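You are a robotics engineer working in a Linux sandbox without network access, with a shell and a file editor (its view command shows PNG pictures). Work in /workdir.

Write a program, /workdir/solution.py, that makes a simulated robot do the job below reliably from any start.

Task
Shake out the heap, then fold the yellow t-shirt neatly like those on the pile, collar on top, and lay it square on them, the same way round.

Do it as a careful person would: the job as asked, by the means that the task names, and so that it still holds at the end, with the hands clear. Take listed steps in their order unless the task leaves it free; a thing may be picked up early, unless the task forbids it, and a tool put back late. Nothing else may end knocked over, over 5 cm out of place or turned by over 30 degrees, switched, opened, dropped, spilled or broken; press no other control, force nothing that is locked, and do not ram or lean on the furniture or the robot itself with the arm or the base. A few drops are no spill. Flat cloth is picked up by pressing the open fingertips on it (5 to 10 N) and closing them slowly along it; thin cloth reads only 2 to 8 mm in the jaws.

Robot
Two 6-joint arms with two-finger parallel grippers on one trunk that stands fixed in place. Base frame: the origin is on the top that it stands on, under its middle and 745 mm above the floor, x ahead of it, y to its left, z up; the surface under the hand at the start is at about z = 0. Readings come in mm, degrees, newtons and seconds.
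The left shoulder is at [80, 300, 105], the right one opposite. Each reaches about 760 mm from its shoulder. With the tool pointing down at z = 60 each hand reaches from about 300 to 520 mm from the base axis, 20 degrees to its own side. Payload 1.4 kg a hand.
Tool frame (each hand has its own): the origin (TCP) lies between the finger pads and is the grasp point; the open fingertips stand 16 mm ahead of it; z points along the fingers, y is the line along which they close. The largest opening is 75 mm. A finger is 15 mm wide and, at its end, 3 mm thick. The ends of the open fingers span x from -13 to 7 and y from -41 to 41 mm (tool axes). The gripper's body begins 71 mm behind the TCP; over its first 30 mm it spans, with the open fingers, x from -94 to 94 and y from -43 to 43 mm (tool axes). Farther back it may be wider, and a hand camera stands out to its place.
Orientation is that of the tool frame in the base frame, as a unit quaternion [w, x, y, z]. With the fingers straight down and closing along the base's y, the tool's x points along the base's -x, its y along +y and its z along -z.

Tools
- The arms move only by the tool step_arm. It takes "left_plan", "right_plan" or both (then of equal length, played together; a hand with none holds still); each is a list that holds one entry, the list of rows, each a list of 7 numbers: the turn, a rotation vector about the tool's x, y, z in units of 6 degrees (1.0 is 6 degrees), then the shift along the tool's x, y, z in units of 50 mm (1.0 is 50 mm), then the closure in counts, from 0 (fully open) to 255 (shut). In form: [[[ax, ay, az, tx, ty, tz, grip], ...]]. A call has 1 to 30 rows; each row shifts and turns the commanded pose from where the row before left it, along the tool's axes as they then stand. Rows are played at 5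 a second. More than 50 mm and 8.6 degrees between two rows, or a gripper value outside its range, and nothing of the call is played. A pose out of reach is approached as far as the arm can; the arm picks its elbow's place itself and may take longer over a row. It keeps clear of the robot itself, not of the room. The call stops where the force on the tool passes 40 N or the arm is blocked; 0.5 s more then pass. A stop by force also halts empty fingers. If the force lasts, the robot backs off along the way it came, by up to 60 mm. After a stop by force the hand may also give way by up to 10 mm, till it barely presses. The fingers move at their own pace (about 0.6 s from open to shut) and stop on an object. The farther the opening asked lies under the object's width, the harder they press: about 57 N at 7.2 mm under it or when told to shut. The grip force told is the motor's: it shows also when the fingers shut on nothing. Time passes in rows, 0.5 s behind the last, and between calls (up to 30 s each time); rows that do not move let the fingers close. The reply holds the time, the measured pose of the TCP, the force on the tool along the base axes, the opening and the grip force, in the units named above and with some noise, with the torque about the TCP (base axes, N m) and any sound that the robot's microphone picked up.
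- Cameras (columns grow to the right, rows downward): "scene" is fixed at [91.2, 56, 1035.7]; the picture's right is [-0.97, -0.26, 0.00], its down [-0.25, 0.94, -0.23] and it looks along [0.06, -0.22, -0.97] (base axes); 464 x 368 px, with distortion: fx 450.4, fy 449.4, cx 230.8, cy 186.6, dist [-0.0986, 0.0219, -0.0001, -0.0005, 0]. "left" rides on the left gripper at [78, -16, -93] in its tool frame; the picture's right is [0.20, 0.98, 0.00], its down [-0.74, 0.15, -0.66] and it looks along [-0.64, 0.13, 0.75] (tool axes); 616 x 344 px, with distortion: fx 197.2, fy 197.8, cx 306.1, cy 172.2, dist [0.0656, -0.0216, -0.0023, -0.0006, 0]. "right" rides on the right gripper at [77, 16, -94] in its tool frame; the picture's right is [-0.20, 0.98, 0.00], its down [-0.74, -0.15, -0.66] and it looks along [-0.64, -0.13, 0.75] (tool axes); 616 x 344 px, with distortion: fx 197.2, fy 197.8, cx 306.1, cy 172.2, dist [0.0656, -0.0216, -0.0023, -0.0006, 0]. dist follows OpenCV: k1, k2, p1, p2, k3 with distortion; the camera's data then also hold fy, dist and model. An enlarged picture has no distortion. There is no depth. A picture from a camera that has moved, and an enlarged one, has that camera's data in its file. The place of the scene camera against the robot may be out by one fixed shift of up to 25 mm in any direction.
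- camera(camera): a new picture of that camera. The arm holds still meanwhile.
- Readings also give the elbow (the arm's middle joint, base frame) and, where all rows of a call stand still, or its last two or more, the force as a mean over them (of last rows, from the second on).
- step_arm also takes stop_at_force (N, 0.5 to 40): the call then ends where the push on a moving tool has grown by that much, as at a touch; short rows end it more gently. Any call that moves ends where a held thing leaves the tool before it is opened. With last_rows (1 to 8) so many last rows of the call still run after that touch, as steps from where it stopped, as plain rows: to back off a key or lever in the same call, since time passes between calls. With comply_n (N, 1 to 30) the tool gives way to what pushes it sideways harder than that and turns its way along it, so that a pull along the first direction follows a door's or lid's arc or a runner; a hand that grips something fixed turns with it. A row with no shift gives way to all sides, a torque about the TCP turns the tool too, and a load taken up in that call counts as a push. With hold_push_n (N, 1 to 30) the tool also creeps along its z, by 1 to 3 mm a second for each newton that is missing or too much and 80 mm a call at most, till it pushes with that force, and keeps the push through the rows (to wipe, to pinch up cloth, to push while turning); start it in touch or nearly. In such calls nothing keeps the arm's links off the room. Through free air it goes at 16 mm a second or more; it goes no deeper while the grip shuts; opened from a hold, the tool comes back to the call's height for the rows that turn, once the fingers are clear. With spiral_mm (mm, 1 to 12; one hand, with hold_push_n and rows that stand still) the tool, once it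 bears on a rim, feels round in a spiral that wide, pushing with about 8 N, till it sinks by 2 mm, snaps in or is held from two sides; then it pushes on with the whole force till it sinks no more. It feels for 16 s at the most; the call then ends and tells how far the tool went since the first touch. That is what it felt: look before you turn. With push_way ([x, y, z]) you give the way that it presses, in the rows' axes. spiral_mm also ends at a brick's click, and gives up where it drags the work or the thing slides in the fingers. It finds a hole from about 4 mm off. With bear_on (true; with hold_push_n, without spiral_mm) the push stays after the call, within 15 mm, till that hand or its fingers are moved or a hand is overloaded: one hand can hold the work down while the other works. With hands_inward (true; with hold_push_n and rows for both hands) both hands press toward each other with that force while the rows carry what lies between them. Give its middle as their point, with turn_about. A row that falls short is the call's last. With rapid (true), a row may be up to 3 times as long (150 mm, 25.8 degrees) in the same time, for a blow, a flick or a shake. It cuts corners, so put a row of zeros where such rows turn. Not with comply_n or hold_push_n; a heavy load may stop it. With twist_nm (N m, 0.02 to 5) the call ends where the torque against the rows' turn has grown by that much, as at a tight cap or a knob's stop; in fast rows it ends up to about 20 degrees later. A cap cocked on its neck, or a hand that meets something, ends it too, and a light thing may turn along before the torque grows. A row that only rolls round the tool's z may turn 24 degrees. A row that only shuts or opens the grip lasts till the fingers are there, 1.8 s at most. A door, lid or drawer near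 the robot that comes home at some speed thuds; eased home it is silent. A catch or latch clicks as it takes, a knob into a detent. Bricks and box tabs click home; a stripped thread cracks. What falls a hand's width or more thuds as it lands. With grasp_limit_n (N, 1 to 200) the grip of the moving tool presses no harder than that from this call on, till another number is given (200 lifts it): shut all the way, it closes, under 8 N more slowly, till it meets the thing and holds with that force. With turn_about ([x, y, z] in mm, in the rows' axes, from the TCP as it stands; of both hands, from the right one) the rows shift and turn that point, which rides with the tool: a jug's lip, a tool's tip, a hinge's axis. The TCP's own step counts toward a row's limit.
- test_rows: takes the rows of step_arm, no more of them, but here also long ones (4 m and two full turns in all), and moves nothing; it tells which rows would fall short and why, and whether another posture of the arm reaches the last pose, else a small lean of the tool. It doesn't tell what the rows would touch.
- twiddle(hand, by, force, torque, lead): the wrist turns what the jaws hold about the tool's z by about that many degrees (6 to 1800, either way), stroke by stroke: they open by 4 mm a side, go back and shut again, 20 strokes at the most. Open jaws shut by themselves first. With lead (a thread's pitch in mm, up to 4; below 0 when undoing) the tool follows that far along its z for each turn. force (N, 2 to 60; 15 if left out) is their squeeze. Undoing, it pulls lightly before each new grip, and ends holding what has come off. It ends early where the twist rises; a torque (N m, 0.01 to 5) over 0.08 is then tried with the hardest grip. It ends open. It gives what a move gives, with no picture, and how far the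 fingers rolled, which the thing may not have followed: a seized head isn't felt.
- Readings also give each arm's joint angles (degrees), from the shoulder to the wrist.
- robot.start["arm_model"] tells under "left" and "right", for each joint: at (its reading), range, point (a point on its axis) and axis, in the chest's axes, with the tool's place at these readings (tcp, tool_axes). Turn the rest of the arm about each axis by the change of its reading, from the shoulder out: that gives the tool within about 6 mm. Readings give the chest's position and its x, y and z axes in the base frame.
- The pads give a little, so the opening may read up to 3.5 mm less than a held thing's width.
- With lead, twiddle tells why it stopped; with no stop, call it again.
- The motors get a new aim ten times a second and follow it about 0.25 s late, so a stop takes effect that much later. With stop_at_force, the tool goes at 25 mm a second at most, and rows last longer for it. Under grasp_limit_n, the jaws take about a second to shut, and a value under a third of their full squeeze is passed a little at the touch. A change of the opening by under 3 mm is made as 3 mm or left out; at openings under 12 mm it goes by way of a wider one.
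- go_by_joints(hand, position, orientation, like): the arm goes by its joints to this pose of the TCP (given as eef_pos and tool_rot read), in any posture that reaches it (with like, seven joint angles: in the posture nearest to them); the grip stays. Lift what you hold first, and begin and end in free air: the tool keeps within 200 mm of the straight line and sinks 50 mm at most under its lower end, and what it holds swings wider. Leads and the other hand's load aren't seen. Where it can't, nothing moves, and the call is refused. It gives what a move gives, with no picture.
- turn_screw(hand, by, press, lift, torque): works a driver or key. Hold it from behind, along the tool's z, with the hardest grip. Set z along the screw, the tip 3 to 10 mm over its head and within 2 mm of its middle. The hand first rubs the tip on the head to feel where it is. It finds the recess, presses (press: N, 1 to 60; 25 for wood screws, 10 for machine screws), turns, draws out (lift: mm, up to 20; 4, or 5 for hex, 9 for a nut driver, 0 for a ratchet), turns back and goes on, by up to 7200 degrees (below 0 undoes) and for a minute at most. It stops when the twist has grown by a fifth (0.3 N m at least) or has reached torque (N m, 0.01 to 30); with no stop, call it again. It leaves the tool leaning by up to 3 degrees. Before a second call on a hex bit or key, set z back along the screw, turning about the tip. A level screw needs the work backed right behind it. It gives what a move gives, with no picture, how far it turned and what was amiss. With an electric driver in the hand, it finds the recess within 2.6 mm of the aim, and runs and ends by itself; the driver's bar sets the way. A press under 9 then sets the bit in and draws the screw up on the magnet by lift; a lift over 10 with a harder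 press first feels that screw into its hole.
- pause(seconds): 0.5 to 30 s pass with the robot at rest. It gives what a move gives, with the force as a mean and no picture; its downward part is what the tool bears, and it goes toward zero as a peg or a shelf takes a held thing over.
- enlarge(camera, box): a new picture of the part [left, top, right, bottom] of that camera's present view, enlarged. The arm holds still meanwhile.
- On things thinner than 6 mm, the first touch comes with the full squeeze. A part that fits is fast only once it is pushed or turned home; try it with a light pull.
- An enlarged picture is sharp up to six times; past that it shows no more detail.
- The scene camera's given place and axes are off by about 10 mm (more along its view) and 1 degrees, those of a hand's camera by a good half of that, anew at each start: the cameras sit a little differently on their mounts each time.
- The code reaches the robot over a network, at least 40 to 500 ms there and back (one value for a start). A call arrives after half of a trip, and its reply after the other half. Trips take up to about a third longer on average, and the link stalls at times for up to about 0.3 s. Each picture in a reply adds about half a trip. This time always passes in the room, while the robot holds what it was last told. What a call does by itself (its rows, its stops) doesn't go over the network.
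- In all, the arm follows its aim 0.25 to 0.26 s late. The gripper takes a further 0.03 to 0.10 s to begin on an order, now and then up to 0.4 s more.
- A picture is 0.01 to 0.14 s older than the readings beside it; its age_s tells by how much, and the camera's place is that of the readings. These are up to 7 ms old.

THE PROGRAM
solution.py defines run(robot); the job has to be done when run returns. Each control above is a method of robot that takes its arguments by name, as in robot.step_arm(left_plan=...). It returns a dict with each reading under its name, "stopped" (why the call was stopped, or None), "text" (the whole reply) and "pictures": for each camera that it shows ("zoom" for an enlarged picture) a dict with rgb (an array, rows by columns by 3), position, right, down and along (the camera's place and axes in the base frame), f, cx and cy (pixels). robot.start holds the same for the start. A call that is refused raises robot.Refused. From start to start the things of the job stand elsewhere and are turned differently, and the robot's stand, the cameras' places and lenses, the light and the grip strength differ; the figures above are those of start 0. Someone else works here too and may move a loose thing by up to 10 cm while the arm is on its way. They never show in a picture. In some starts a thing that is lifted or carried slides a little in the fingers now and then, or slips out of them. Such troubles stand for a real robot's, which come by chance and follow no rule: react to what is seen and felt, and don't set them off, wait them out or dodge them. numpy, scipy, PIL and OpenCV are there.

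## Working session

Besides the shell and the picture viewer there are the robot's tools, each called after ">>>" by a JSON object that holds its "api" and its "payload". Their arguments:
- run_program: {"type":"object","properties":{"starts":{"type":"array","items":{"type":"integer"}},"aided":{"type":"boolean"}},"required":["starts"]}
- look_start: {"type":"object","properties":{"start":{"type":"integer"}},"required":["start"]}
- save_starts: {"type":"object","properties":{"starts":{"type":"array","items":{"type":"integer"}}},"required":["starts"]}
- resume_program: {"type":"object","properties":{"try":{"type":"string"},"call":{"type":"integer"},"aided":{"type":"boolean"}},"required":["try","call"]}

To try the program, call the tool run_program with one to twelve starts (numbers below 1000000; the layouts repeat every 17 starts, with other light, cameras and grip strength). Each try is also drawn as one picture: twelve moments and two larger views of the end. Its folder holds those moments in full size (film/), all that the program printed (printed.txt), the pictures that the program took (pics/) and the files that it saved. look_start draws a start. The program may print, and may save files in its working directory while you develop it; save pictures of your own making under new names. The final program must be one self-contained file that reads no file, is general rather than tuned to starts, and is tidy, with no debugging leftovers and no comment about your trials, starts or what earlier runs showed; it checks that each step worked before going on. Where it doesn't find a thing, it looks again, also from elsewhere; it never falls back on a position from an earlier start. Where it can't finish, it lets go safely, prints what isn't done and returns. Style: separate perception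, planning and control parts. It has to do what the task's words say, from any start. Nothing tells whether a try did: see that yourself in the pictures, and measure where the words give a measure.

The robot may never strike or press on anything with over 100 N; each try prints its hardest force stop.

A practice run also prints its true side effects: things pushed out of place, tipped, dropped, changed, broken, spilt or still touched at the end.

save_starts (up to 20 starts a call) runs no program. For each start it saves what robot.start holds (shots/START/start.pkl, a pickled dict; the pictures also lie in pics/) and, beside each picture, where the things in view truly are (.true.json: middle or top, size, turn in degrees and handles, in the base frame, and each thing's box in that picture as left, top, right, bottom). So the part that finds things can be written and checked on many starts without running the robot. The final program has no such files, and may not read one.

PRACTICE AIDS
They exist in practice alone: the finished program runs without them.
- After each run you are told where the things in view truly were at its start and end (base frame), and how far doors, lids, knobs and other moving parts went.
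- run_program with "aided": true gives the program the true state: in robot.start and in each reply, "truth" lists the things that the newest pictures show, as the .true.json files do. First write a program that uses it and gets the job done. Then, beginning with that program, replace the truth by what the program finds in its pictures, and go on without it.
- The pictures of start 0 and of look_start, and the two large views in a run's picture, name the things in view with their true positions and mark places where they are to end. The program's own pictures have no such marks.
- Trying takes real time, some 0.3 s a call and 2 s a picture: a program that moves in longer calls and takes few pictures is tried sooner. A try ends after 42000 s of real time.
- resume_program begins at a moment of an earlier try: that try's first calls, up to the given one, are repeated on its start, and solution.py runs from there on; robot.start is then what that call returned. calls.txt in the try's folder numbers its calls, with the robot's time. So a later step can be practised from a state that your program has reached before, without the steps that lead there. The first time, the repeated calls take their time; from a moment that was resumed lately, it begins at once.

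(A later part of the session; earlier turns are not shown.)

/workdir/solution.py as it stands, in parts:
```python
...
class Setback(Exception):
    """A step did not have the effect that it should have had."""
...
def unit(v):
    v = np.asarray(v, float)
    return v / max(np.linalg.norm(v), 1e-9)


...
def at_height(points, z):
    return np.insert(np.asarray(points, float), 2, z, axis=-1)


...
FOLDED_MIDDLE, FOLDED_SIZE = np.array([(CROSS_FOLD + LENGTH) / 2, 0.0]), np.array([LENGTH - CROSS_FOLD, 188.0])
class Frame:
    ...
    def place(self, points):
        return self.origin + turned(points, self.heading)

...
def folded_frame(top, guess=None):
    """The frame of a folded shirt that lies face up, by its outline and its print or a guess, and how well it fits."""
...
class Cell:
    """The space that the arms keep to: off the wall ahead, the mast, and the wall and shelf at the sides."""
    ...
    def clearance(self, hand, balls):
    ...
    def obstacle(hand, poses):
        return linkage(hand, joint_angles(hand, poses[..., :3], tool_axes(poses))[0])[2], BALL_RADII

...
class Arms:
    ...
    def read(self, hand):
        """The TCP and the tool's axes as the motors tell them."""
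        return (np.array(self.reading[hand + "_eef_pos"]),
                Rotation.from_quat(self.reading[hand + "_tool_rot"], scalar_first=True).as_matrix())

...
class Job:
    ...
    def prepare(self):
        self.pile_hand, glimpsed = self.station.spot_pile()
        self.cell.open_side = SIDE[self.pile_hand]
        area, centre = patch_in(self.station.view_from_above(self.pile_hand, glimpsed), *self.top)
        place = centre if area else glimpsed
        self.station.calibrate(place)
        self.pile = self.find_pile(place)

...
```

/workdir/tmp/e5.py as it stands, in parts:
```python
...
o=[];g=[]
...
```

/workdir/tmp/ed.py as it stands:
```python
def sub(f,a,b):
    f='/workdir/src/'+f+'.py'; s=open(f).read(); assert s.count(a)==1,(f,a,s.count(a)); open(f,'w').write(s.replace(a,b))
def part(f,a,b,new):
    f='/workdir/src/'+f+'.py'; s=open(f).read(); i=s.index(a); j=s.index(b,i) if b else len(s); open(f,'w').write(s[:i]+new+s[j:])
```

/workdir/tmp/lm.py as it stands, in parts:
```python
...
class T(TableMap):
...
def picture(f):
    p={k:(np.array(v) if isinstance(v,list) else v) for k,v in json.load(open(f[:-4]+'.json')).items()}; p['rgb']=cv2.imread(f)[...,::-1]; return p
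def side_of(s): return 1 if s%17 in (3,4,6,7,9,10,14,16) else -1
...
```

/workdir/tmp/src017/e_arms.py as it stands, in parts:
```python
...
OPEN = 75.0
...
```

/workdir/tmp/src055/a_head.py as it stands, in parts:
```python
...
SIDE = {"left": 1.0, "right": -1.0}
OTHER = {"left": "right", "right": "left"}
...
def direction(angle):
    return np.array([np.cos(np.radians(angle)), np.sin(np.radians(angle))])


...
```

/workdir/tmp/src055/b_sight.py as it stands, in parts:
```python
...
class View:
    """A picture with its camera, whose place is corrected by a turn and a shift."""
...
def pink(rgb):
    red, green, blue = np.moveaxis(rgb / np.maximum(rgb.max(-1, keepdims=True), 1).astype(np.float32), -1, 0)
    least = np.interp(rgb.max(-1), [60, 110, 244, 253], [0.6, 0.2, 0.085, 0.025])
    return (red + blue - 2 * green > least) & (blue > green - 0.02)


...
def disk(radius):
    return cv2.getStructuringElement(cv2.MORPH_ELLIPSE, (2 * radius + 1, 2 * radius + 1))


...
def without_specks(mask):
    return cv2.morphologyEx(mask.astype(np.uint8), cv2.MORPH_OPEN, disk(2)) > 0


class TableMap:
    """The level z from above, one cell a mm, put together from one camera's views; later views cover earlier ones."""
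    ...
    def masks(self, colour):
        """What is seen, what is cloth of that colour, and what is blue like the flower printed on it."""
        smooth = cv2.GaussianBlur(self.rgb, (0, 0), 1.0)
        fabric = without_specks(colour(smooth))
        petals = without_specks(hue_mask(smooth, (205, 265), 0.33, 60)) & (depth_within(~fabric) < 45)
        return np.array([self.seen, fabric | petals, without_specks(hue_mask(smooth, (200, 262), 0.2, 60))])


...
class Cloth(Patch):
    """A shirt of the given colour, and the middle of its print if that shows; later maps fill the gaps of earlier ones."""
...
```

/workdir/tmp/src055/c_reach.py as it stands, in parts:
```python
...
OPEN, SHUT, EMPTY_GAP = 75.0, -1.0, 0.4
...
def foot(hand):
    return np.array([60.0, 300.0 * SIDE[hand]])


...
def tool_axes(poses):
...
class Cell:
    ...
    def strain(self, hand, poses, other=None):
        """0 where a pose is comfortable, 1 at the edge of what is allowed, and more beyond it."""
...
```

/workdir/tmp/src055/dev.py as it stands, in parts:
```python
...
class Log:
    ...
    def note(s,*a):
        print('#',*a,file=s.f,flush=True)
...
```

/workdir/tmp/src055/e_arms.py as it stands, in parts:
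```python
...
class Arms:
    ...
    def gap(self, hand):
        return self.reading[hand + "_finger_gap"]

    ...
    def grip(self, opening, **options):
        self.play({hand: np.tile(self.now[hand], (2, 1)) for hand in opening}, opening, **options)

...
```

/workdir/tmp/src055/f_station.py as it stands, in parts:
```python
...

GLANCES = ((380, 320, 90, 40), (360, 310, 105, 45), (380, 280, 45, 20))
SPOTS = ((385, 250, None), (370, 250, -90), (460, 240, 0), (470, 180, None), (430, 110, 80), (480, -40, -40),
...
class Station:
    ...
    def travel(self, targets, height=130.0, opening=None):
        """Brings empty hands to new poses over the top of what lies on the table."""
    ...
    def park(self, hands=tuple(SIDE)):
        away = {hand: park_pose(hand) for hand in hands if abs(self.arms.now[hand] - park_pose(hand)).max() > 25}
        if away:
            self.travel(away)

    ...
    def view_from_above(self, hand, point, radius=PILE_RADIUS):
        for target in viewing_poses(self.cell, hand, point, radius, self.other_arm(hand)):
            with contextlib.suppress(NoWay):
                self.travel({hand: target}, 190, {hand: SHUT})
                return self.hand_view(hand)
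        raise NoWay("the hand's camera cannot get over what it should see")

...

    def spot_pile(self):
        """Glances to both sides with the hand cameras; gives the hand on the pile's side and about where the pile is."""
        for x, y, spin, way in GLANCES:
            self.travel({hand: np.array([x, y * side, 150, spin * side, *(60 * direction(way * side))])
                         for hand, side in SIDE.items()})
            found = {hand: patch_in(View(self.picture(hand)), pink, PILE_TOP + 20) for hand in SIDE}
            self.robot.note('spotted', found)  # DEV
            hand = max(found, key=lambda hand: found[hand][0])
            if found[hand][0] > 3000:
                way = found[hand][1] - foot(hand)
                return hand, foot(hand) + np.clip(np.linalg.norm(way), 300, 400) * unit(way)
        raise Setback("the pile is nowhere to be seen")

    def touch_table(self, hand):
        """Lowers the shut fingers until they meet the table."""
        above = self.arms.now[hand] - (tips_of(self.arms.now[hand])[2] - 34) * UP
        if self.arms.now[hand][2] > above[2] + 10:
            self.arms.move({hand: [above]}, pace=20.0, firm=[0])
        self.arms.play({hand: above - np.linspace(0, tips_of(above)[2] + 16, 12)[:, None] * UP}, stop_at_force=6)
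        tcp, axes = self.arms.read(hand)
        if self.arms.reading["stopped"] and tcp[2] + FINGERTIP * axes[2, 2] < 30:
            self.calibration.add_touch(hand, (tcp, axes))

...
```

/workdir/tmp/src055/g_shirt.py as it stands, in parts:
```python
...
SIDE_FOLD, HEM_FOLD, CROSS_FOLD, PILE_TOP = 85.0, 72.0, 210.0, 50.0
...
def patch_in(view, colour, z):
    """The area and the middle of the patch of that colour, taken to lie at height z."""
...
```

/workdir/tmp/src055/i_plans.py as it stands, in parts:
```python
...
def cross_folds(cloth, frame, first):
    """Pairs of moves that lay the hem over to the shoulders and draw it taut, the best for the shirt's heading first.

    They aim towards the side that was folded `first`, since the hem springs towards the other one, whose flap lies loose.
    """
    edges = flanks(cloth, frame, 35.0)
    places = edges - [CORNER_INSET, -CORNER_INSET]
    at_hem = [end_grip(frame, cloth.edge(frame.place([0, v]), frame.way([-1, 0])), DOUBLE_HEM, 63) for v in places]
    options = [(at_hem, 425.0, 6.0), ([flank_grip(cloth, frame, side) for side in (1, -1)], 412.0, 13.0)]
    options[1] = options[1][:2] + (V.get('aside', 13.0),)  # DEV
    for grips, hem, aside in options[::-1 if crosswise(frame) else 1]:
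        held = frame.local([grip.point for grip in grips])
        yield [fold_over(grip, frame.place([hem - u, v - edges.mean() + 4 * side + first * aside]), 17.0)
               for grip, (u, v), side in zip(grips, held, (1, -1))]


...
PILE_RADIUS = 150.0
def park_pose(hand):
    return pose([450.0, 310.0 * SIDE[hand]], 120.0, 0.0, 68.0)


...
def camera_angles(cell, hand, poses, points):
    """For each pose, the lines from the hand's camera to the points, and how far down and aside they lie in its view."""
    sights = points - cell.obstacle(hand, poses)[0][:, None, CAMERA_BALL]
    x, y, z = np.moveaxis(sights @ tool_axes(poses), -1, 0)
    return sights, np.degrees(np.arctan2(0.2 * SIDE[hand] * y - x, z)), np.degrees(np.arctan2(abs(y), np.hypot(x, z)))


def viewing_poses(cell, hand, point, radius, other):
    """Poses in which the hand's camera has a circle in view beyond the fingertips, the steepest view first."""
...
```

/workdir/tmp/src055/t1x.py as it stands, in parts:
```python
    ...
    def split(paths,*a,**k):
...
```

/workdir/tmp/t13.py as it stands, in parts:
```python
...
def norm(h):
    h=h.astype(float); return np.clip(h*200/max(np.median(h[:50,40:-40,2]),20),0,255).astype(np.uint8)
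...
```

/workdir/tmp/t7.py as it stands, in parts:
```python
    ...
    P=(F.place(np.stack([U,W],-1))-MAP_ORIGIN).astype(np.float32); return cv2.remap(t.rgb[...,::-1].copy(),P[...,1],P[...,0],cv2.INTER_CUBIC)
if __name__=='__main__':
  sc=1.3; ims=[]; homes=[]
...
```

View /workdir/tmp/b.png

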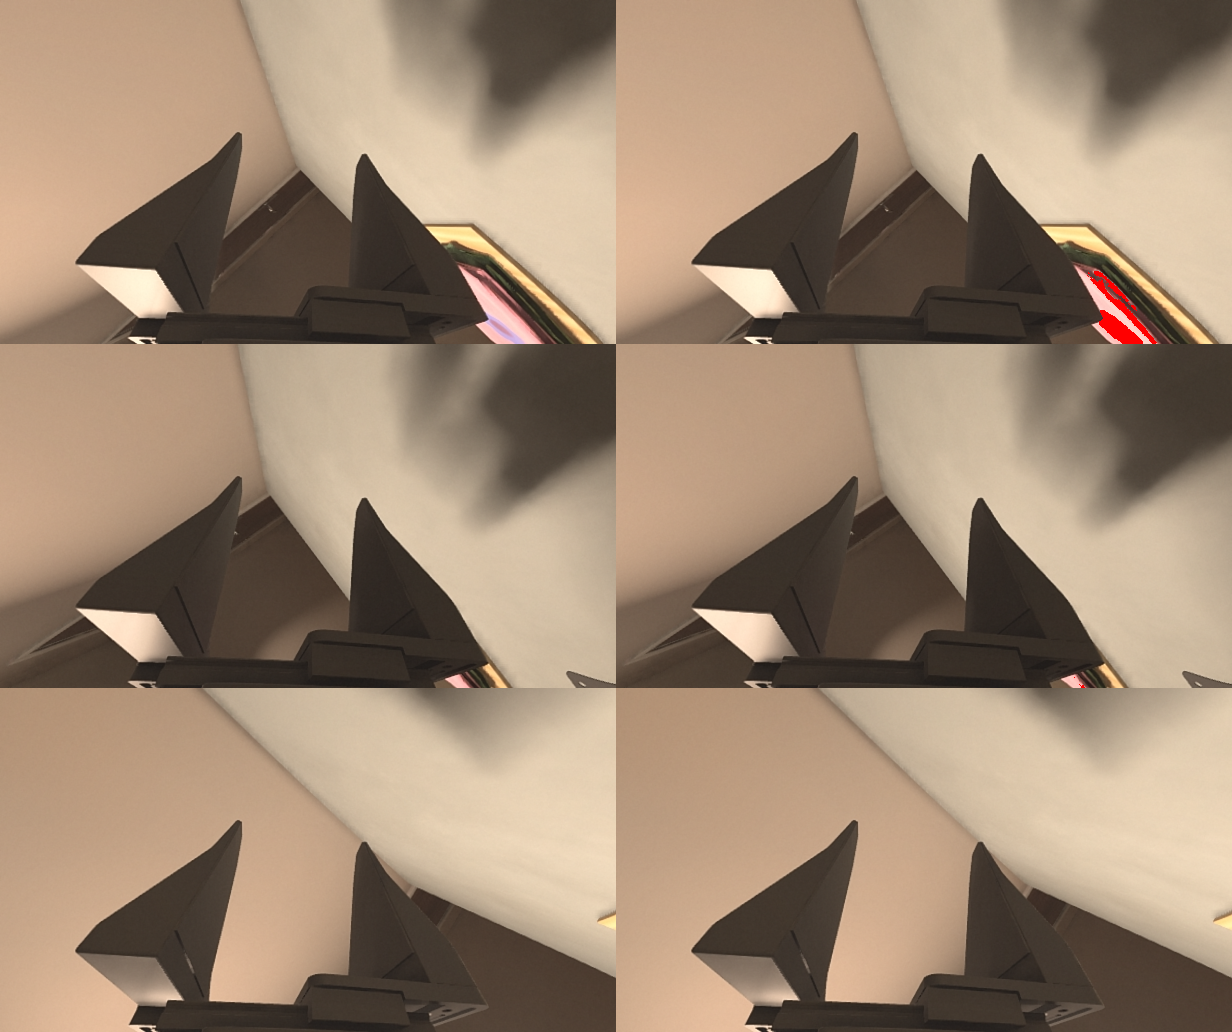

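View /workdir/tmp/a.png

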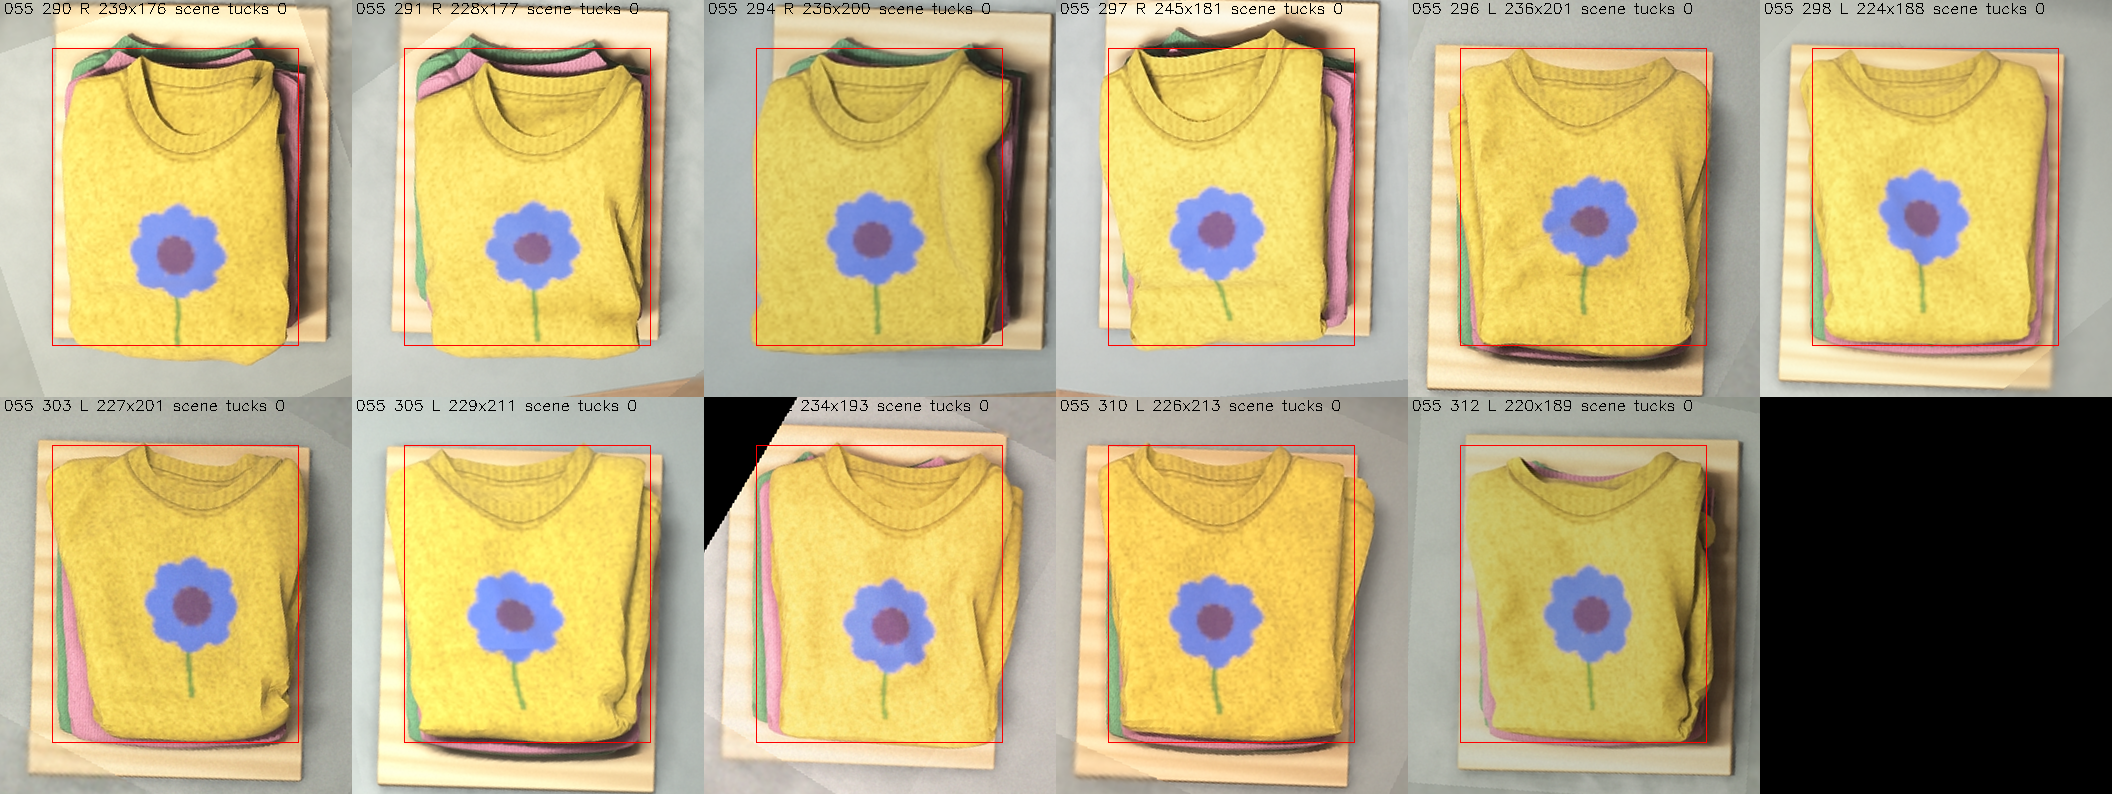

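```bash
cd /workdir/tmp; nproc; cat > t23.py <<'EOF'
# glance statistics: pink area on both sides, the cast of the table and the colour of the pink shirt
from lm import *
import os
from multiprocessing import Pool
def one(d):
    s=int(d.split('start')[-1]); fs=sorted(glob.glob(d+'/pics/*_left.png')+glob.glob(d+'/pics/*_right.png'),key=lambda f:int(os.path.basename(f).split('_')[0]))[2:]
    if len(fs)<3: return
    h='left' if side_of(s)>0 else 'right'; g={f.split('_')[-1][:-4]:f for f in fs[:2]}
    if len(g)<2: return
    a=patch_in(View(picture(g[h])),pink,70.)[0]; b=patch_in(View(picture(g[OTHER[h]])),pink,70.)[0]
    cnt=[int(without_specks(pink(cv2.GaussianBlur(np.ascontiguousarray(picture(g[k])['rgb']),(0,0),1.))).sum()) for k in (h,OTHER[h])]
    t=TableMap([View(picture(fs[2] if s!=299 else g[h]))],44.)
    try: c=Cloth([t],pink)
    except Setback: return (s,h,a,b,cnt,0,np.zeros(3),np.zeros(3))
    sm=cv2.GaussianBlur(t.rgb,(0,0),1.); col=np.median(sm[(c.inside>5)&~t.masks(pink)[2]],0); tab=np.median(sm[(c.inside<-70)&(c.inside>-200)&t.seen&(sm.max(-1)>90)],0)
    return (s,h,a,b,cnt,c.area,col,tab)
if __name__=='__main__':
    ds=[d for r in ('046','047','052','053','054','055','044','045') for d in glob.glob(f'/workdir/runs/{r}_start*') if d.split('start')[-1].isdigit()]
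    R=[r for r in Pool(8).map(one,ds) if r]
    for r in sorted(R,key=lambda r:(r[6][2]-r[6][1])/max(r[6].max(),1)): print(*r,'b-g %.3f tab b/g %.2f r/g %.2f'%((r[6][2]-r[6][1])/max(r[6].max(),1),r[7][2]/max(r[7][1],1),r[7][0]/max(r[7][1],1)))
EOF
timeout 60 python t23.py; python - <<'EOF'
import cv2
im=cv2.GaussianBlur(cv2.imread('/workdir/runs/055_start299/pics/004_left.png')[...,::-1].copy(),(0,0),1.)
for p in ((275,470),(290,480),(305,495),(315,505),(335,500),(100,100),(150,500),(230,470),(280,135)): print(p,im[p])
EOF
grep -n "open_side" ../src/c_reach.py
```

```text
2
288 left 4500.0 0.0 [3157, 0] 17735.0 [224. 162. 169.] [190. 190. 174.] b-g 0.031 tab b/g 0.92 r/g 1.00
293 left 13413.0 0.0 [4829, 0] 18132.0 [177. 120. 126.] [146. 149. 136.] b-g 0.034 tab b/g 0.91 r/g 0.98
281 left 15841.0 0.0 [4872, 0] 25392.0 [188. 127. 137.] [159. 159. 148.] b-g 0.053 tab b/g 0.93 r/g 1.00
292 left 18385.0 0.0 [6892, 0] 22453.0 [183. 121. 131.] [164. 164. 155.] b-g 0.055 tab b/g 0.95 r/g 1.00
312 left 19412.0 0.0 [5585, 0] 32866.0 [216. 171. 183.] [183. 188. 180.] b-g 0.056 tab b/g 0.96 r/g 0.97
290 right 13065.0 0.0 [2168, 0] 36026.0 [236. 167. 181.] [175. 174. 163.] b-g 0.059 tab b/g 0.94 r/g 1.01
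310 left 18197.0 0.0 [5056, 0] 23144.0 [184. 124. 135.] [152. 153. 144.] b-g 0.060 tab b/g 0.94 r/g 0.99
298 left 14058.0 0.0 [5312, 0] 22314.0 [228. 157. 171.] [200. 193. 183.] b-g 0.061 tab b/g 0.95 r/g 1.04
295 left 21047.0 0.0 [6443, 0] 32272.0 [213. 135. 149.] [169. 160. 152.] b-g 0.066 tab b/g 0.95 r/g 1.06
291 right 11293.0 0.0 [5572, 0] 33517.0 [242. 177. 194.] [172. 179. 172.] b-g 0.070 tab b/g 0.96 r/g 0.96
296 left 3196.0 0.0 [839, 0] 45092.0 [253. 195. 213.] [204. 205. 198.] b-g 0.071 tab b/g 0.97 r/g 1.00
274 right 11024.0 0.0 [5648, 0] 34725.0 [254. 201. 221.] [201. 204. 197.] b-g 0.079 tab b/g 0.97 r/g 0.99
309 left 26230.0 0.0 [6460, 0] 28925.0 [231. 159. 178.] [204. 209. 202.] b-g 0.082 tab b/g 0.97 r/g 0.98
287 right 16913.0 0.0 [14012, 0] 33926.0 [251. 199. 220.] [183. 190. 188.] b-g 0.084 tab b/g 0.99 r/g 0.96
297 right 16727.0 0.0 [3060, 0] 38012.0 [254. 188. 210.] [194. 192. 185.] b-g 0.087 tab b/g 0.96 r/g 1.01
289 right 6862.0 0.0 [766, 0] 35455.0 [203. 154. 172.] [150. 160. 154.] b-g 0.089 tab b/g 0.96 r/g 0.94
285 right 14032.0 0.0 [2803, 0] 31999.0 [220. 169. 189.] [161. 170. 165.] b-g 0.091 tab b/g 0.97 r/g 0.95
273 right 14732.0 0.0 [2060, 0] 38308.0 [249. 179. 204.] [183. 188. 186.] b-g 0.100 tab b/g 0.99 r/g 0.97
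303 left 11728.0 0.0 [3967, 0] 25332.0 [172. 124. 143.] [146. 157. 157.] b-g 0.110 tab b/g 1.00 r/g 0.93
283 right 11403.0 0.0 [3665, 0] 37727.0 [223. 183. 208.] [176. 190. 192.] b-g 0.112 tab b/g 1.01 r/g 0.93
294 right 20650.0 0.0 [8972, 0] 36708.0 [218. 162. 187.] [157. 163. 163.] b-g 0.115 tab b/g 1.00 r/g 0.96
305 left 35578.0 0.0 [5827, 0] 34077.0 [229. 167. 194.] [172. 178. 178.] b-g 0.118 tab b/g 1.00 r/g 0.97
286 left 18860.0 0.0 [4750, 0] 27079.0 [195. 147. 173.] [156. 178. 183.] b-g 0.133 tab b/g 1.03 r/g 0.88
299 left 2892.0 0.0 [1223, 0] 4697.0 [220. 182. 215.] [149. 110.  85.] b-g 0.150 tab b/g 0.77 r/g 1.35
(275, 470) [233 170 165]
(290, 480) [255 211 203]
(305, 495) [255 211 202]
(315, 505) [255 211 203]
(335, 500) [241 190 210]
(100, 100) [200 167 138]
(150, 500) [190 172 148]
(230, 470) [254 228 157]
(280, 135) [254 243 215]
144:        self.open_side, self.pile = 0.0, None
149:        aside = np.where(y * self.open_side > 0, 0.0, abs(y)) + BALL_RADII
274:        order = sorted(keys, key=lambda hand: SIDE[hand] * self.open_side)
```

```bash
cd /workdir; sed -n '/^class Cell/,/def choices/p' src/c_reach.py; grep -n "SHELF" src/c_reach.py | head -3; cat tmp/drybuilt.py | head -60
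```

```text
class Cell:
    """The space that the arms keep to: off the wall ahead, the mast, and the wall and shelf at the sides."""
    FRONT, BACK, FLANK = 630.0, -170.0, 425.0
    EAVES, HEADROOM = 188.0, np.array([400.0, 377.0, 370.0, 364.0, 356.0, 356.0, 340.0, 372.0, 360.0, 400.0])

    def __init__(self):
        self.open_side, self.pile = 0.0, None
        self.offsets = {hand: np.zeros(6) for hand in SIDE}

    def clearance(self, hand, balls):
        x, y, z = balls[..., 0], balls[..., 1], balls[..., 2]
        aside = np.where(y * self.open_side > 0, 0.0, abs(y)) + BALL_RADII
        room = np.minimum.reduce([
            self.FRONT - x - BALL_RADII, x - BALL_RADII - self.BACK, self.FLANK - aside,
            np.maximum(self.EAVES - aside, self.HEADROOM - z), np.hypot(x, y) - BALL_RADII - 35.0, z - BALL_RADII + 8.0])
        if self.pile:
            beside = np.maximum(abs(self.pile.local(balls[..., :2]) - FOLDED_MIDDLE) - FOLDED_SIZE / 2, 0)
            room = np.minimum(room, np.hypot(np.linalg.norm(beside, axis=-1), np.maximum(z - PILE_TOP, 0)) - BALL_RADII + 4.0)
        grip = balls[..., HAND_BALLS, :]
        x, y, z = grip[..., 0], grip[..., 1], grip[..., 2]
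        base = np.array([*foot(hand), 105.0])
        upper = balls[..., :1, :] - base
        share = np.clip(((grip - base) * upper).sum(-1) / (upper**2).sum(-1), 0, 1)
        beyond_plate = np.maximum(abs(np.stack([x, abs(y), z], -1) - [60.0, 300.0, 0.0]) - [36.0, 100.0, 20.0], 0)
        own = np.minimum.reduce([
            np.linalg.norm(grip - base - share[..., None] * upper, axis=-1) - 72.0,
            np.hypot(np.hypot(x - 60.0, abs(y) - 300.0), np.maximum(z - 105.0, 0)) - 76.0,
            np.linalg.norm(beyond_plate, axis=-1) - 38.0,
            np.hypot(np.maximum(np.hypot(x, y) - 55.0, 0), np.maximum(z - 30.0, 0)) - 35.0]) - HAND_RADII
        return np.minimum(room.min(-1), own.min(-1))

    def strain(self, hand, poses, other=None):
        """0 where a pose is comfortable, 1 at the edge of what is allowed, and more beyond it."""
        angles, room = joint_angles(hand, poses[..., :3], tool_axes(poses))
        motors = np.degrees(angles - self.offsets[hand])
        room = np.minimum(room, np.minimum(motors - JOINT_LIMITS[0], JOINT_LIMITS[1] - motors).min(-1))
        balls = linkage(hand, angles)[2]
        gap = self.clearance(hand, balls)
        if other is not None:
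            centres, radii = other
            square = ((balls**2).sum(-1)[..., None] + (centres**2).sum(-1)[..., None, :]
                      - 2 * balls @ np.swapaxes(centres, -1, -2))
            between = np.sqrt(np.maximum(square, 0)) - BALL_RADII[:, None] - radii
            gap = np.minimum(gap, between.min((-1, -2)) - ARM_GAP)
        return np.maximum(np.maximum(1 - room / 5.0, 1 - gap / 10.0), 0.0)

    @staticmethod
    def obstacle(hand, poses):
        return linkage(hand, joint_angles(hand, poses[..., :3], tool_axes(poses))[0])[2], BALL_RADII

    def choices(self, hand, tip, spin, slack=(0, 0), cants=(0.0,), lean=(0.0, 0.0), stroke=(0.0, 0.0)):
# drybuilt.py FILE starts : dry run of a merged (dev or tidy) build with made-up looks
import sys,os,time,importlib.util,inspect
sys.path[:0]=['/workdir/tmp','/workdir/src']
import fake,dev,lm
sp=importlib.util.spec_from_file_location('sol',sys.argv[1]);m=importlib.util.module_from_spec(sp);sp.loader.exec_module(m)
for k in ('j_job','f_station'): sys.modules[k]=m
tidy=not hasattr(m,'run_job')
if tidy:
    init=m.Job.__init__
    def hook(J,robot):
        init(J,robot); dev.dry(J)
        for k,name in dict(hang_by_tips='cuff',hang_by_hem='hem',hang_by_flank='flank',fold_sides='side').items():
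            def wrap(f=getattr(J,k),name=name):
                def g(*a): robot.name=name; return f(*a)
                return g
            setattr(J,k,wrap())
    m.Job.__init__=hook; run=dev.guarded(m.run)
else: m.dry=dev.dry; run=m.run
for n in map(int,sys.argv[2:]):
    d=f'/workdir/tmp/f_start{n}';os.system('rm -rf '+d);os.makedirs(d);os.chdir(d);f=fake.Fake(n);t=time.time()
    so=sys.stdout;sys.stdout=open('out.txt','w');run(f);sys.stdout.close();sys.stdout=so
    L=open('log.txt').read(); print(n,'sim',f.r['time_s'],'cpu',round(time.time()-t,1),open('out.txt').read().strip(),[l.strip()[:110] for l in L.strip().split('\n') if 'File "' in l or 'Error' in l or 'etback' in l])
```

```bash
cd /workdir/tmp; cat > e67.py <<'EOF'
from ed import *
sub('b_sight','(blue > green - 0.02)','(blue > green - 0.06)')
sub('f_station','''    def spot_pile(self):
        """Glances to both sides with the hand cameras; gives the hand on the pile's side and about where the pile is."""
        for x, y, spin, way in GLANCES:
            self.travel({hand: np.array([x, y * side, 150, spin * side, *(60 * direction(way * side))])
                         for hand, side in SIDE.items()})
            found = {hand: patch_in(View(self.picture(hand)), pink, PILE_TOP + 20) for hand in SIDE}
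''','''    def glances(self):
        """Views to the sides, by hand: quick ones with both cameras, and then steeper ones of each part of the table."""
        for x, y, spin, way in GLANCES:
            self.travel({hand: np.array([x, y * side, 150, spin * side, *(60 * direction(way * side))])
                         for hand, side in SIDE.items()})
            for opening in (OPEN, SHUT):
                if abs(self.arms.gap("left") - opening) > OPEN / 2:
                    self.arms.grip(dict.fromkeys(SIDE, opening))
                yield {hand: View(self.picture(hand)) for hand in SIDE}
        for way, (hand, side) in itertools.product((90, 45), SIDE.items()):
            with contextlib.suppress(NoWay):
                yield {hand: self.view_from_above(hand, foot(hand) + 320 * direction(way * side))}

    def spot_pile(self):
        """The hand on the pile's side, and about where the pile is."""
        for views in self.glances():
            found = {hand: patch_in(view, pink, PILE_TOP + 20) for hand, view in views.items()}
''')
sub('f_station','if found[hand][0] > 3000:','if found[hand][0]:')
sub('i_plans','412.0, 13.0)]','412.0, 16.0)]')
sub('i_plans',"V.get('aside', 13.0)","V.get('aside', 16.0)")
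EOF
python e67.py; cat ../src/e_arms.py | sed -n 1,132p; cat > t24.py <<'EOF'
from lm import *
import os
def old(rgb):
    red, green, blue = np.moveaxis(rgb / np.maximum(rgb.max(-1, keepdims=True), 1).astype(np.float32), -1, 0)
    return pink(rgb)&(blue>green-0.02)
for d in sorted(glob.glob('/workdir/runs/05[45]_start*')):
    s=int(d.split('start')[-1]); key=lambda f:int(os.path.basename(f).split('_')[0]); fs=sorted(glob.glob(d+'/pics/*_left.png')+glob.glob(d+'/pics/*_right.png'),key=key)[2:]
    sc=sorted(glob.glob(d+'/pics/*_scene.png'),key=key); o=[]
    for f in fs[:3]+sc[:1]+sc[-6:-3]:
        im=cv2.GaussianBlur(cv2.imread(f)[...,::-1].copy(),(0,0),1.); a,b=without_specks(old(im)),without_specks(pink(im)); o.append((int(a.sum()),int(b.sum()-a.sum())))
    print(s,side_of(s),o)
print(patch_in(View(picture('/workdir/runs/055_start299/pics/004_left.png')),pink,70.))
EOF
timeout 60 python t24.py
```

```text
from c_reach import *
# =============================================================================
# Control: the arms
# =============================================================================


class Arms:
    """Keeps the commanded poses of both hands and plays planned paths."""

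    def __init__(self, robot):
        self.robot = robot
        self.cell = Cell()
        self.reading = robot.start
        self.aim = {hand: self.read(hand) for hand in SIDE}
        self.now = {hand: self.true_pose(hand, self.aim[hand], 0.0) for hand in SIDE}
        self.opening = {hand: OPEN for hand in SIDE}
        self.way_back, self.adrift = {}, set(SIDE)

    def read(self, hand):
        """The TCP and the tool's axes as the motors tell them."""
        return (np.array(self.reading[hand + "_eef_pos"]),
                Rotation.from_quat(self.reading[hand + "_tool_rot"], scalar_first=True).as_matrix())

    def true_pose(self, hand, tool, near_spin):
        return pose_from_axes(*offset_tool(hand, *tool, self.cell.offsets[hand]), near_spin)

    def measured(self, hand):
        return self.true_pose(hand, self.read(hand), self.now[hand][3])

    def set_offsets(self, offsets):
        self.cell.offsets = offsets
        self.now = {hand: self.true_pose(hand, self.aim[hand], self.now[hand][3]) for hand in SIDE}

    def gap(self, hand):
        return self.reading[hand + "_finger_gap"]

    def holds(self, hand):
        return self.opening[hand] == 0 and self.gap(hand) >= EMPTY_GAP

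    def force(self, hand):
        return np.array(self.reading[hand + "_contact_force"])

    def move(self, keys, pace=70.0, firm=(), opening=None, turn_pace=20.0, **options):
        """Moves the hands through their key poses, `pace` mm a row."""
        paths = self.cell.rows(self.now, keys, firm, pace, turn_pace)
        if paths is None:
            raise NoWay(f"no clear path for the {' and '.join(keys)} hand")
        self.play(paths, opening, **options)

    def play(self, paths, opening=None, **options):
        """Plays paths that begin at the present poses; `opening` gives a hand one opening, or one a row."""
        count = len(next(iter(paths.values()))) - 1
        gaps = {hand: np.broadcast_to((opening or {}).get(hand, self.opening[hand]), count) for hand in paths}
        done, restarts, holding = 0, 0, list(filter(self.holds, paths))
        while done < count:
            part = {hand: np.vstack([self.now[hand], path[done + 1:done + 25]]) for hand, path in paths.items()}
            played, trouble = self.send(part, {hand: gaps[hand][done:done + 24] for hand in paths}, options)
            done += played
            self.way_back = {hand: np.vstack([self.now[hand], path[max(done - 1, 0)::-1]]) for hand, path in paths.items()}
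            if any(self.opening[hand] == 0 and not self.holds(hand) for hand in holding):
                raise Slipped("the shirt slipped from the fingers")
            if trouble and "left the tool" in trouble and restarts < 5:
                restarts += 1
            elif trouble and "stop_at_force" in options:
                return
            elif trouble and "out of reach" in trouble and restarts < 5:
                restarts, done = restarts + 1, done + 1
            elif trouble:
                if "blocked" in trouble:
                    self.send({hand: path[:3] for hand, path in self.way_back.items()},
                              {hand: np.full(2, self.opening[hand]) for hand in paths}, {})
                raise (Bumped if "force" in trouble or "blocked" in trouble else Setback)(trouble)

    def send(self, paths, gaps, options):
        """One call of step_arm: gives the number of rows that were played in full, and what cut it short."""
        cuts = np.ceil(spacing(paths, 140.0, 18.0) * 0.8 + 1e-6)
        for path in paths.values():
            turns = Rotation.from_matrix(tool_axes(path))
            cuts = np.maximum.reduce([cuts, np.ceil(np.degrees((turns[:-1].inv() * turns[1:]).magnitude()) / 23.5),
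                                      np.ceil(np.linalg.norm(np.diff(path[:, :3], axis=0), axis=1) / 140.0)])
        cuts = cuts[np.cumsum(cuts) <= 30]
        ticks = np.interp(np.arange(cuts.sum() + 1), np.r_[0, np.cumsum(cuts)], np.arange(len(cuts) + 1))
        rows, aims = {}, {}
        for hand, path in paths.items():
            path = resample(path, ticks)
            points, axes = offset_tool(hand, path[:, :3], tool_axes(path), -self.cell.offsets[hand])
            points[0], axes[0] = self.aim[hand]
            aims[hand], turns = list(zip(points, axes)), Rotation.from_matrix(axes)
            rows[hand] = np.c_[(turns[:-1].inv() * turns[1:]).as_rotvec(degrees=True) / 6.0,
                               turns[:-1].inv().apply(np.diff(points, axis=0)) / 50.0,
                               np.round(255 * (1 - np.clip(gaps[hand][ticks[:-1].astype(int)] / OPEN, 0, 1)))]
        every = np.vstack(list(rows.values()))
        if np.linalg.norm(every[:, :3], axis=1).max() > 1.42 or np.linalg.norm(every[:, 3:6], axis=1).max() > 0.99:
            options = dict(options, rapid=True)
        self.reading = self.robot.step_arm(**{hand + "_plan": [part.tolist()] for hand, part in rows.items()}, **options)
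        short = "; ".join(line for line in self.reading["text"].splitlines() if "out of reach" in line)
        trouble = self.reading["stopped"] or short
        row = re.search(r"row (\d+)", trouble)
        last = min(int(row.group(1)), len(ticks) - 1) if row else len(ticks) - 1
        played = int(ticks[last - bool(trouble)])
        for hand, path in paths.items():
            self.aim[hand], self.now[hand] = aims[hand][last], resample(path, [ticks[last]])[0]
            self.opening[hand] = float(gaps[hand][min(played, len(cuts) - 1)])
        for hand in SIDE:
            if self.reading["stopped"] or hand + " hand" in short:
                self.aim[hand], self.now[hand] = self.read(hand), self.measured(hand)
                self.adrift.add(hand)
        return played, trouble

    def follow(self, legs, opening):
        """Plays paths through free air, where an aim that is only roughly known can be put right."""
        for paths in legs:
            self.play(paths, opening)
        for hand in sorted(self.adrift.intersection(set().union(*legs))):
            self.settle(hand)

    def grip(self, opening, **options):
        self.play({hand: np.tile(self.now[hand], (2, 1)) for hand in opening}, opening, **options)

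    def settle(self, hand):
        """Sets the robot's aim to the one kept here. Rows are relative, so the two part at a stop and while the hand pushes."""
        tcp, axes = self.aim[hand]
        try:
            self.reading = self.robot.go_by_joints(
                hand=hand, position=tcp.tolist(), orientation=Rotation.from_matrix(axes).as_quat(scalar_first=True).tolist(),
                like=self.reading[hand + "_joint angles"])
            self.adrift.discard(hand)
        except self.robot.Refused as refusal:
            self.robot.note('refused', refusal)  # DEV
            self.aim[hand] = (self.read(hand)[0], axes)
            self.now[hand] = self.true_pose(hand, self.aim[hand], self.now[hand][3])
            self.adrift.add(hand)
273 -1 [(0, 0), (2060, 17), (6493, 95), (3967, 43), (3971, 39), (3967, 46), (7234, 161)]
274 -1 [(0, 0), (5648, 23), (12137, 130), (0, 0), (0, 0), (0, 0), (4627, 103)]
281 1 [(4872, 41), (0, 0), (14230, 137), (6527, 238), (6535, 232), (7551, 287), (7551, 286)]
283 -1 [(0, 0), (3665, 70), (6159, 10), (2979, 12), (5532, 28), (5255, 31), (6696, 46)]
285 -1 [(0, 0), (2803, 4), (4993, 17), (5001, 46), (5220, 58), (5207, 53), (7000, 125)]
286 1 [(4750, 0), (0, 0), (16259, 9), (0, 0), (0, 0), (8461, 18), (8466, 10)]
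287 -1 [(0, 0), (14012, 123), (7211, 142), (2762, 2), (5840, 6), (1499, 0), (6369, 2)]
288 1 [(3157, 51), (0, 0), (10756, 187), (0, 0), (0, 0), (8832, 198), (8844, 195)]
289 -1 [(0, 0), (766, 21), (5354, 57), (0, 0), (5307, 81), (1858, 4), (453, 0)]
292 1 [(6892, 40), (0, 0), (16393, 164), (2874, 26), (2303, 12), (7821, 183), (7830, 180)]
293 1 [(4829, 22), (0, 0), (12293, 118), (4106, 157), (2784, 64), (7200, 301), (7211, 290)]
295 1 [(6443, 88), (0, 0), (15427, 264), (585, 31), (3322, 46), (7730, 253), (7730, 254)]
290 -1 [(0, 0), (2168, 29), (6124, 134), (152, 0), (2061, 34), (2012, 40), (6526, 194)]
291 -1 [(0, 0), (5572, 16), (12992, 126), (1994, 17), (4002, 53), (3916, 46), (6364, 143)]
294 -1 [(0, 0), (8972, 33), (13659, 84), (2171, 7), (3998, 56), (1448, 36), (327, 0)]
296 1 [(839, 20), (0, 0), (8647, 166), (0, 0), (0, 0), (6852, 171), (6870, 167)]
297 -1 [(0, 0), (3060, 50), (7350, 175), (4580, 60), (4771, 73), (4771, 69), (5563, 79)]
298 1 [(5312, 151), (0, 0), (13531, 141), (0, 0), (0, 0), (7104, 174), (7102, 175)]
299 1 [(1223, 1753), (0, 0), (0, 215), (0, 0)]
303 1 [(3967, 0), (0, 0), (15291, 36), (3947, 86), (3090, 74), (7609, 193), (7581, 189)]
305 1 [(5827, 4), (0, 0), (15629, 127), (4862, 34), (3552, 30), (7286, 140), (7188, 116)]
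309 1 [(6460, 41), (0, 0), (19540, 229), (0, 0), (0, 0), (8484, 207), (8502, 202)]
310 1 [(5056, 16), (0, 0), (14263, 94), (6585, 227), (6560, 214), (5057, 179), (5062, 181)]
312 1 [(5585, 42), (0, 0), (16923, 164), (640, 10), (2317, 25), (7119, 142), (3782, 130)]
(10230.0, array([135. , 510.4]))
```

```bash
cd /workdir/tmp; cat > e68.py <<'EOF'
from ed import *
sub('f_station','''            for opening in (OPEN, SHUT):
                if abs(self.arms.gap("left") - opening) > OPEN / 2:
                    self.arms.grip(dict.fromkeys(SIDE, opening))
                yield {hand: View(self.picture(hand)) for hand in SIDE}
''','''            yield {hand: View(self.picture(hand)) for hand in SIDE}
''')
EOF
python e68.py; cd /workdir; python tmp/build.py /workdir/tmp/sol_056.py; cp tmp/sol_056.py solution.py; cat >> solution.py <<'EOF'


def run(robot):
    job = Job(robot)
    for views in job.station.glances():
        print({hand: (patch_in(view, pink, PILE_TOP + 20), job.arms.now[hand].round()) for hand, view in views.items()})
    job.prepare()
    print(job.pile.place(FOLDED_MIDDLE), job.pile.heading)
EOF
cd tmp; cat > t25.py <<'EOF'
from lm import *
from i_plans import *
C=Cell()
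for way in (90,45):
    p=foot('left')+320*direction(way); P=viewing_poses(C,'left',p,PILE_RADIUS,C.obstacle('right',park_pose('right')))
    s,down,aside=camera_angles(C,'left',P,at_height(p+150*direction(np.arange(0,360,90)).T,PILE_TOP))
    print(way,p,P[:3],down[0],aside[0],C.clearance('left',C.obstacle('left',P[:3])[0]))
EOF
timeout 40 python t25.py
```

```text
2469 lines; longest 139
Traceback (most recent call last):
  File "/workdir/tmp/t25.py", line 7, in <module>
    print(way,p,P[:3],down[0],aside[0],C.clearance('left',C.obstacle('left',P[:3])[0]))
                      ~~~~^^^
IndexError: index 0 is out of bounds for axis 0 with size 0
```

```bash
cd /workdir/tmp; cat > t25.py <<'EOF'
from lm import *
from i_plans import *
C=Cell(); v=View(picture('/workdir/runs/055_start299/pics/004_left.png'))
hid=cv2.dilate((cv2.imread('/workdir/runs/055_start299/pics/011_left.png').max(-1)<0).astype(np.uint8),disk(1))
for poly in ([(242,125),(70,258),(125,344),(215,344),(220,280)],[(362,148),(348,175),(348,285),(300,285),(160,310),(160,344),(460,344),(495,320),(455,250)]): cv2.fillPoly(hid,[np.array(poly)],1)
R=np.array([[.2,.98,0],[-.74,.15,-.66],[-.64,.13,.75]])
g=np.reshape(np.meshgrid(range(280,481,40),range(200,341,40),(150,200,250),range(-90,121,15),(30,45,60),range(0,121,20)),(6,-1)).T.astype(float)
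g=np.vstack([[(380,320,150,90,60,40),(360,310,150,105,60,45),(380,280,150,45,60,20)],g])
P=np.c_[g[:,:4],(g[:,4]*direction(g[:,5])).T]; M=P*[1,-1,1,-1,1,-1]
ok=(C.strain('left',P)<.01)&(C.strain('right',M)<.01)&(C.clearance('left',C.obstacle('left',P)[0])>22); print(ok[:3],C.clearance('left',C.obstacle('left',P[:3])[0])); ok[:3]=True; g,P=g[ok],P[ok]
def cover(c):
    pts=at_height(np.array(c)+np.reshape(np.meshgrid(range(-90,91,30),range(-90,91,30)),(2,-1)).T,50.)
    A=tool_axes(P); cam=P[:,:3]+A@np.array([78,-16,-93.]); s=np.einsum('npi,nij->npj',pts-cam[:,None],A)@R.T
    px=s[...,:2]/np.maximum(s[...,2:],1)*197*1.04+[306,172]; inn=(px>0).all(-1)&(px<[615,343]).all(-1)
    q=np.clip(px,0,[615,343]).astype(int); return (inn&(hid[q[...,1],q[...,0]]==0)).mean(1)*(cam[:,2]>135)
cs=[(60,580),(100,620),(175,665),(180,560),(310,500),(385,600)]; cv=np.array([cover(c) for c in cs]).T
np.set_printoptions(precision=2)
for k in range(3): print(g[k],cv[k])
for sc in (cv[:,:4].min(1)+.1*cv.mean(1),cv[:,4:].min(1)+.1*cv.mean(1),cv.min(1)+.3*cv.mean(1)):
    print()
    for k in np.argsort(-sc)[:6]: print(g[k],cv[k],C.clearance('left',C.obstacle('left',P[k])[0]).round())
EOF
timeout 60 python t25.py
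```

```text
[False False False] [1.4 3.2 3.6]
[380. 320. 150.  90.  60.  40.] [0.29 0.24 0.02 0.39 0.55 0.43]
[360. 310. 150. 105.  60.  45.] [0.   0.   0.12 0.02 0.41 0.88]
[380. 280. 150.  45.  60.  20.] [0.   0.   0.29 0.2  0.76 1.  ]

[320. 320. 150.  75.  60.  40.] [0.76 0.94 0.98 0.98 1.   0.88] 22.0
[360. 320. 150.  60.  60.  20.] [0.08 0.31 0.73 0.53 0.96 0.65] 23.0
[360. 320. 150.  75.  60.  20.] [0.06 0.12 0.08 0.24 0.45 0.18] 22.0
[360. 280. 150.  75.  60.  20.] [0.06 0.12 0.04 0.18 0.29 0.14] 25.0
[380. 320. 150.  90.  60.  40.] [0.29 0.24 0.02 0.39 0.55 0.43] 1.0
[380. 280. 150.  45.  60.  20.] [0.   0.   0.29 0.2  0.76 1.  ] 4.0

[320. 320. 150.  75.  60.  40.] [0.76 0.94 0.98 0.98 1.   0.88] 22.0
[380. 280. 150.  45.  60.  20.] [0.   0.   0.29 0.2  0.76 1.  ] 4.0
[360. 320. 150.  60.  60.  20.] [0.08 0.31 0.73 0.53 0.96 0.65] 23.0
[360. 280. 150.  45.  60.   0.] [0.   0.   0.1  0.14 0.76 0.57] 24.0
[360. 240. 150.  45.  60.   0.] [0.   0.   0.08 0.14 0.73 0.51] 22.0
[380. 320. 150.  90.  60.  40.] [0.29 0.24 0.02 0.39 0.55 0.43] 1.0

[320. 320. 150.  75.  60.  40.] [0.76 0.94 0.98 0.98 1.   0.88] 22.0
[360. 320. 150.  60.  60.  20.] [0.08 0.31 0.73 0.53 0.96 0.65] 23.0
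[360. 320. 150.  75.  60.  20.] [0.06 0.12 0.08 0.24 0.45 0.18] 22.0
[380. 320. 150.  90.  60.  40.] [0.29 0.24 0.02 0.39 0.55 0.43] 1.0
[380. 280. 150.  45.  60.  20.] [0.   0.   0.29 0.2  0.76 1.  ] 4.0
[360. 280. 150.  75.  60.  20.] [0.06 0.12 0.04 0.18 0.29 0.14] 25.0
```

```bash
cd /workdir/tmp; cat > e69.py <<'EOF'
from ed import *
s=open('/workdir/src/f_station.py').read()
a=s.index('    def glances(self):'); b=s.index('    def touch_table')
s=s[:a]+'''    def spot_pile(self):
        """Glances to both sides with the hand cameras; gives the hand on the pile's side and about where the pile is."""
        for x, y, spin, way in GLANCES:
            with contextlib.suppress(NoWay):
                self.travel({hand: np.array([x, y * side, 150, spin * side, *(60 * direction(way * side))])
                             for hand, side in SIDE.items()})
            found = {hand: patch_in(View(self.picture(hand)), pink, PILE_TOP + 20) for hand in SIDE}
            self.robot.note('spotted', found)  # DEV
            hand = max(found, key=lambda hand: found[hand][0])
            area, centre = found[hand]
            if area:
                return hand, foot(hand) + np.clip(np.linalg.norm(centre - foot(hand)), 300, 400) * unit(centre - foot(hand))
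        raise Setback("the pile is nowhere to be seen")

'''+s[b:]
s=s.replace('GLANCES = ((380, 320, 90, 40),','GLANCES = ((320, 320, 75, 40), (380, 320, 90, 40),')
open('/workdir/src/f_station.py','w').write(s)
EOF
python e69.py; cd /workdir; python tmp/build.py /workdir/tmp/sol_056.py; cp tmp/sol_056.py solution.py; cat >> solution.py <<'EOF'


def run(robot):
    job = Job(robot)
    hand, glimpsed = job.station.spot_pile()
    print(hand, glimpsed, {h: p.round() for h, p in job.arms.now.items()})
    job.cell.open_side = SIDE[hand]
    view = job.station.view_from_above(hand, glimpsed)
    print(patch_in(view, pink, PILE_TOP))
    pile, fit = folded_frame(Cloth([TableMap([view], 44.0)], pink))
    print(pile.place(FOLDED_MIDDLE), pile.heading, fit)
    job.station.park()
EOF
diff tmp/sol_055.py tmp/sol_056.py
```

```text
2462 lines; longest 139
134c134
<     return (red + blue - 2 * green > least) & (blue > green - 0.02)
---
>     return (red + blue - 2 * green > least) & (blue > green - 0.06)
1137c1137
<     options = [(at_hem, 425.0, 6.0), ([flank_grip(cloth, frame, side) for side in (1, -1)], 412.0, 13.0)]
---
>     options = [(at_hem, 425.0, 6.0), ([flank_grip(cloth, frame, side) for side in (1, -1)], 412.0, 16.0)]
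1737c1737
< GLANCES = ((380, 320, 90, 40), (360, 310, 105, 45), (380, 280, 45, 20))
---
> GLANCES = ((320, 320, 75, 40), (380, 320, 90, 40), (360, 310, 105, 45), (380, 280, 45, 20))
1845,1846c1845,1847
<             self.travel({hand: np.array([x, y * side, 150, spin * side, *(60 * direction(way * side))])
<                          for hand, side in SIDE.items()})
---
>             with contextlib.suppress(NoWay):
>                 self.travel({hand: np.array([x, y * side, 150, spin * side, *(60 * direction(way * side))])
>                              for hand, side in SIDE.items()})
1849,1851c1850,1852
<             if found[hand][0] > 3000:
<                 way = found[hand][1] - foot(hand)
<                 return hand, foot(hand) + np.clip(np.linalg.norm(way), 300, 400) * unit(way)
---
>             area, centre = found[hand]
>             if area:
>                 return hand, foot(hand) + np.clip(np.linalg.norm(centre - foot(hand)), 300, 400) * unit(centre - foot(hand))
```

>>> {"api": "resume_program", "payload": {"try": "055_start299", "call": 0}}

```text
refused: call: 1 to 12 in that try
```

>>> {"api": "resume_program", "payload": {"try": "055_start299", "call": 3}}

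```text
start 299: the program crashed; ended at 5 s after 0 calls; force stops 0; side effects: none; picture: runs/056_start299/film.png
truly, at the start (base frame, mm): yellow t-shirt middle [233.0, 32.0, 28.0], its own corners (two of the hem, then the upper outer ends) [[170.0, 49.0, 2.0], [199.0, -38.0, 2.0], [230.0, -65.0, 1.0], [188.0, 114.0, 1.0]], the middle of its top edge [333.0, 12.0, 2.0], 20% lying open; shirt board middle [101.0, 608.0, 4.0], turned -93.0 degrees
truly, at the end (base frame, mm): yellow t-shirt middle [233.0, 32.0, 28.0], its own corners (two of the hem, then the upper outer ends) [[170.0, 49.0, 2.0], [199.0, -38.0, 2.0], [230.0, -65.0, 1.0], [188.0, 114.0, 1.0]], the middle of its top edge [333.0, 12.0, 2.0], 20% lying open; shirt board middle [101.0, 608.0, 4.0], turned -93.0 degrees
Traceback (most recent call last):
  File "solution.py", line 2466, in run
    job = Job(robot)
  File "solution.py", line 2192, in __init__
    self.station = Station(robot)
                   ~~~~~~~^^^^^^^
  File "solution.py", line 1749, in __init__
    self.calibration = Calibration(View(robot.start["pictures"]["scene"]))
                                        ~~~~~~~~~~~~~~~~~~~~~~~^^^^^^^^^
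KeyError: 'scene'
```

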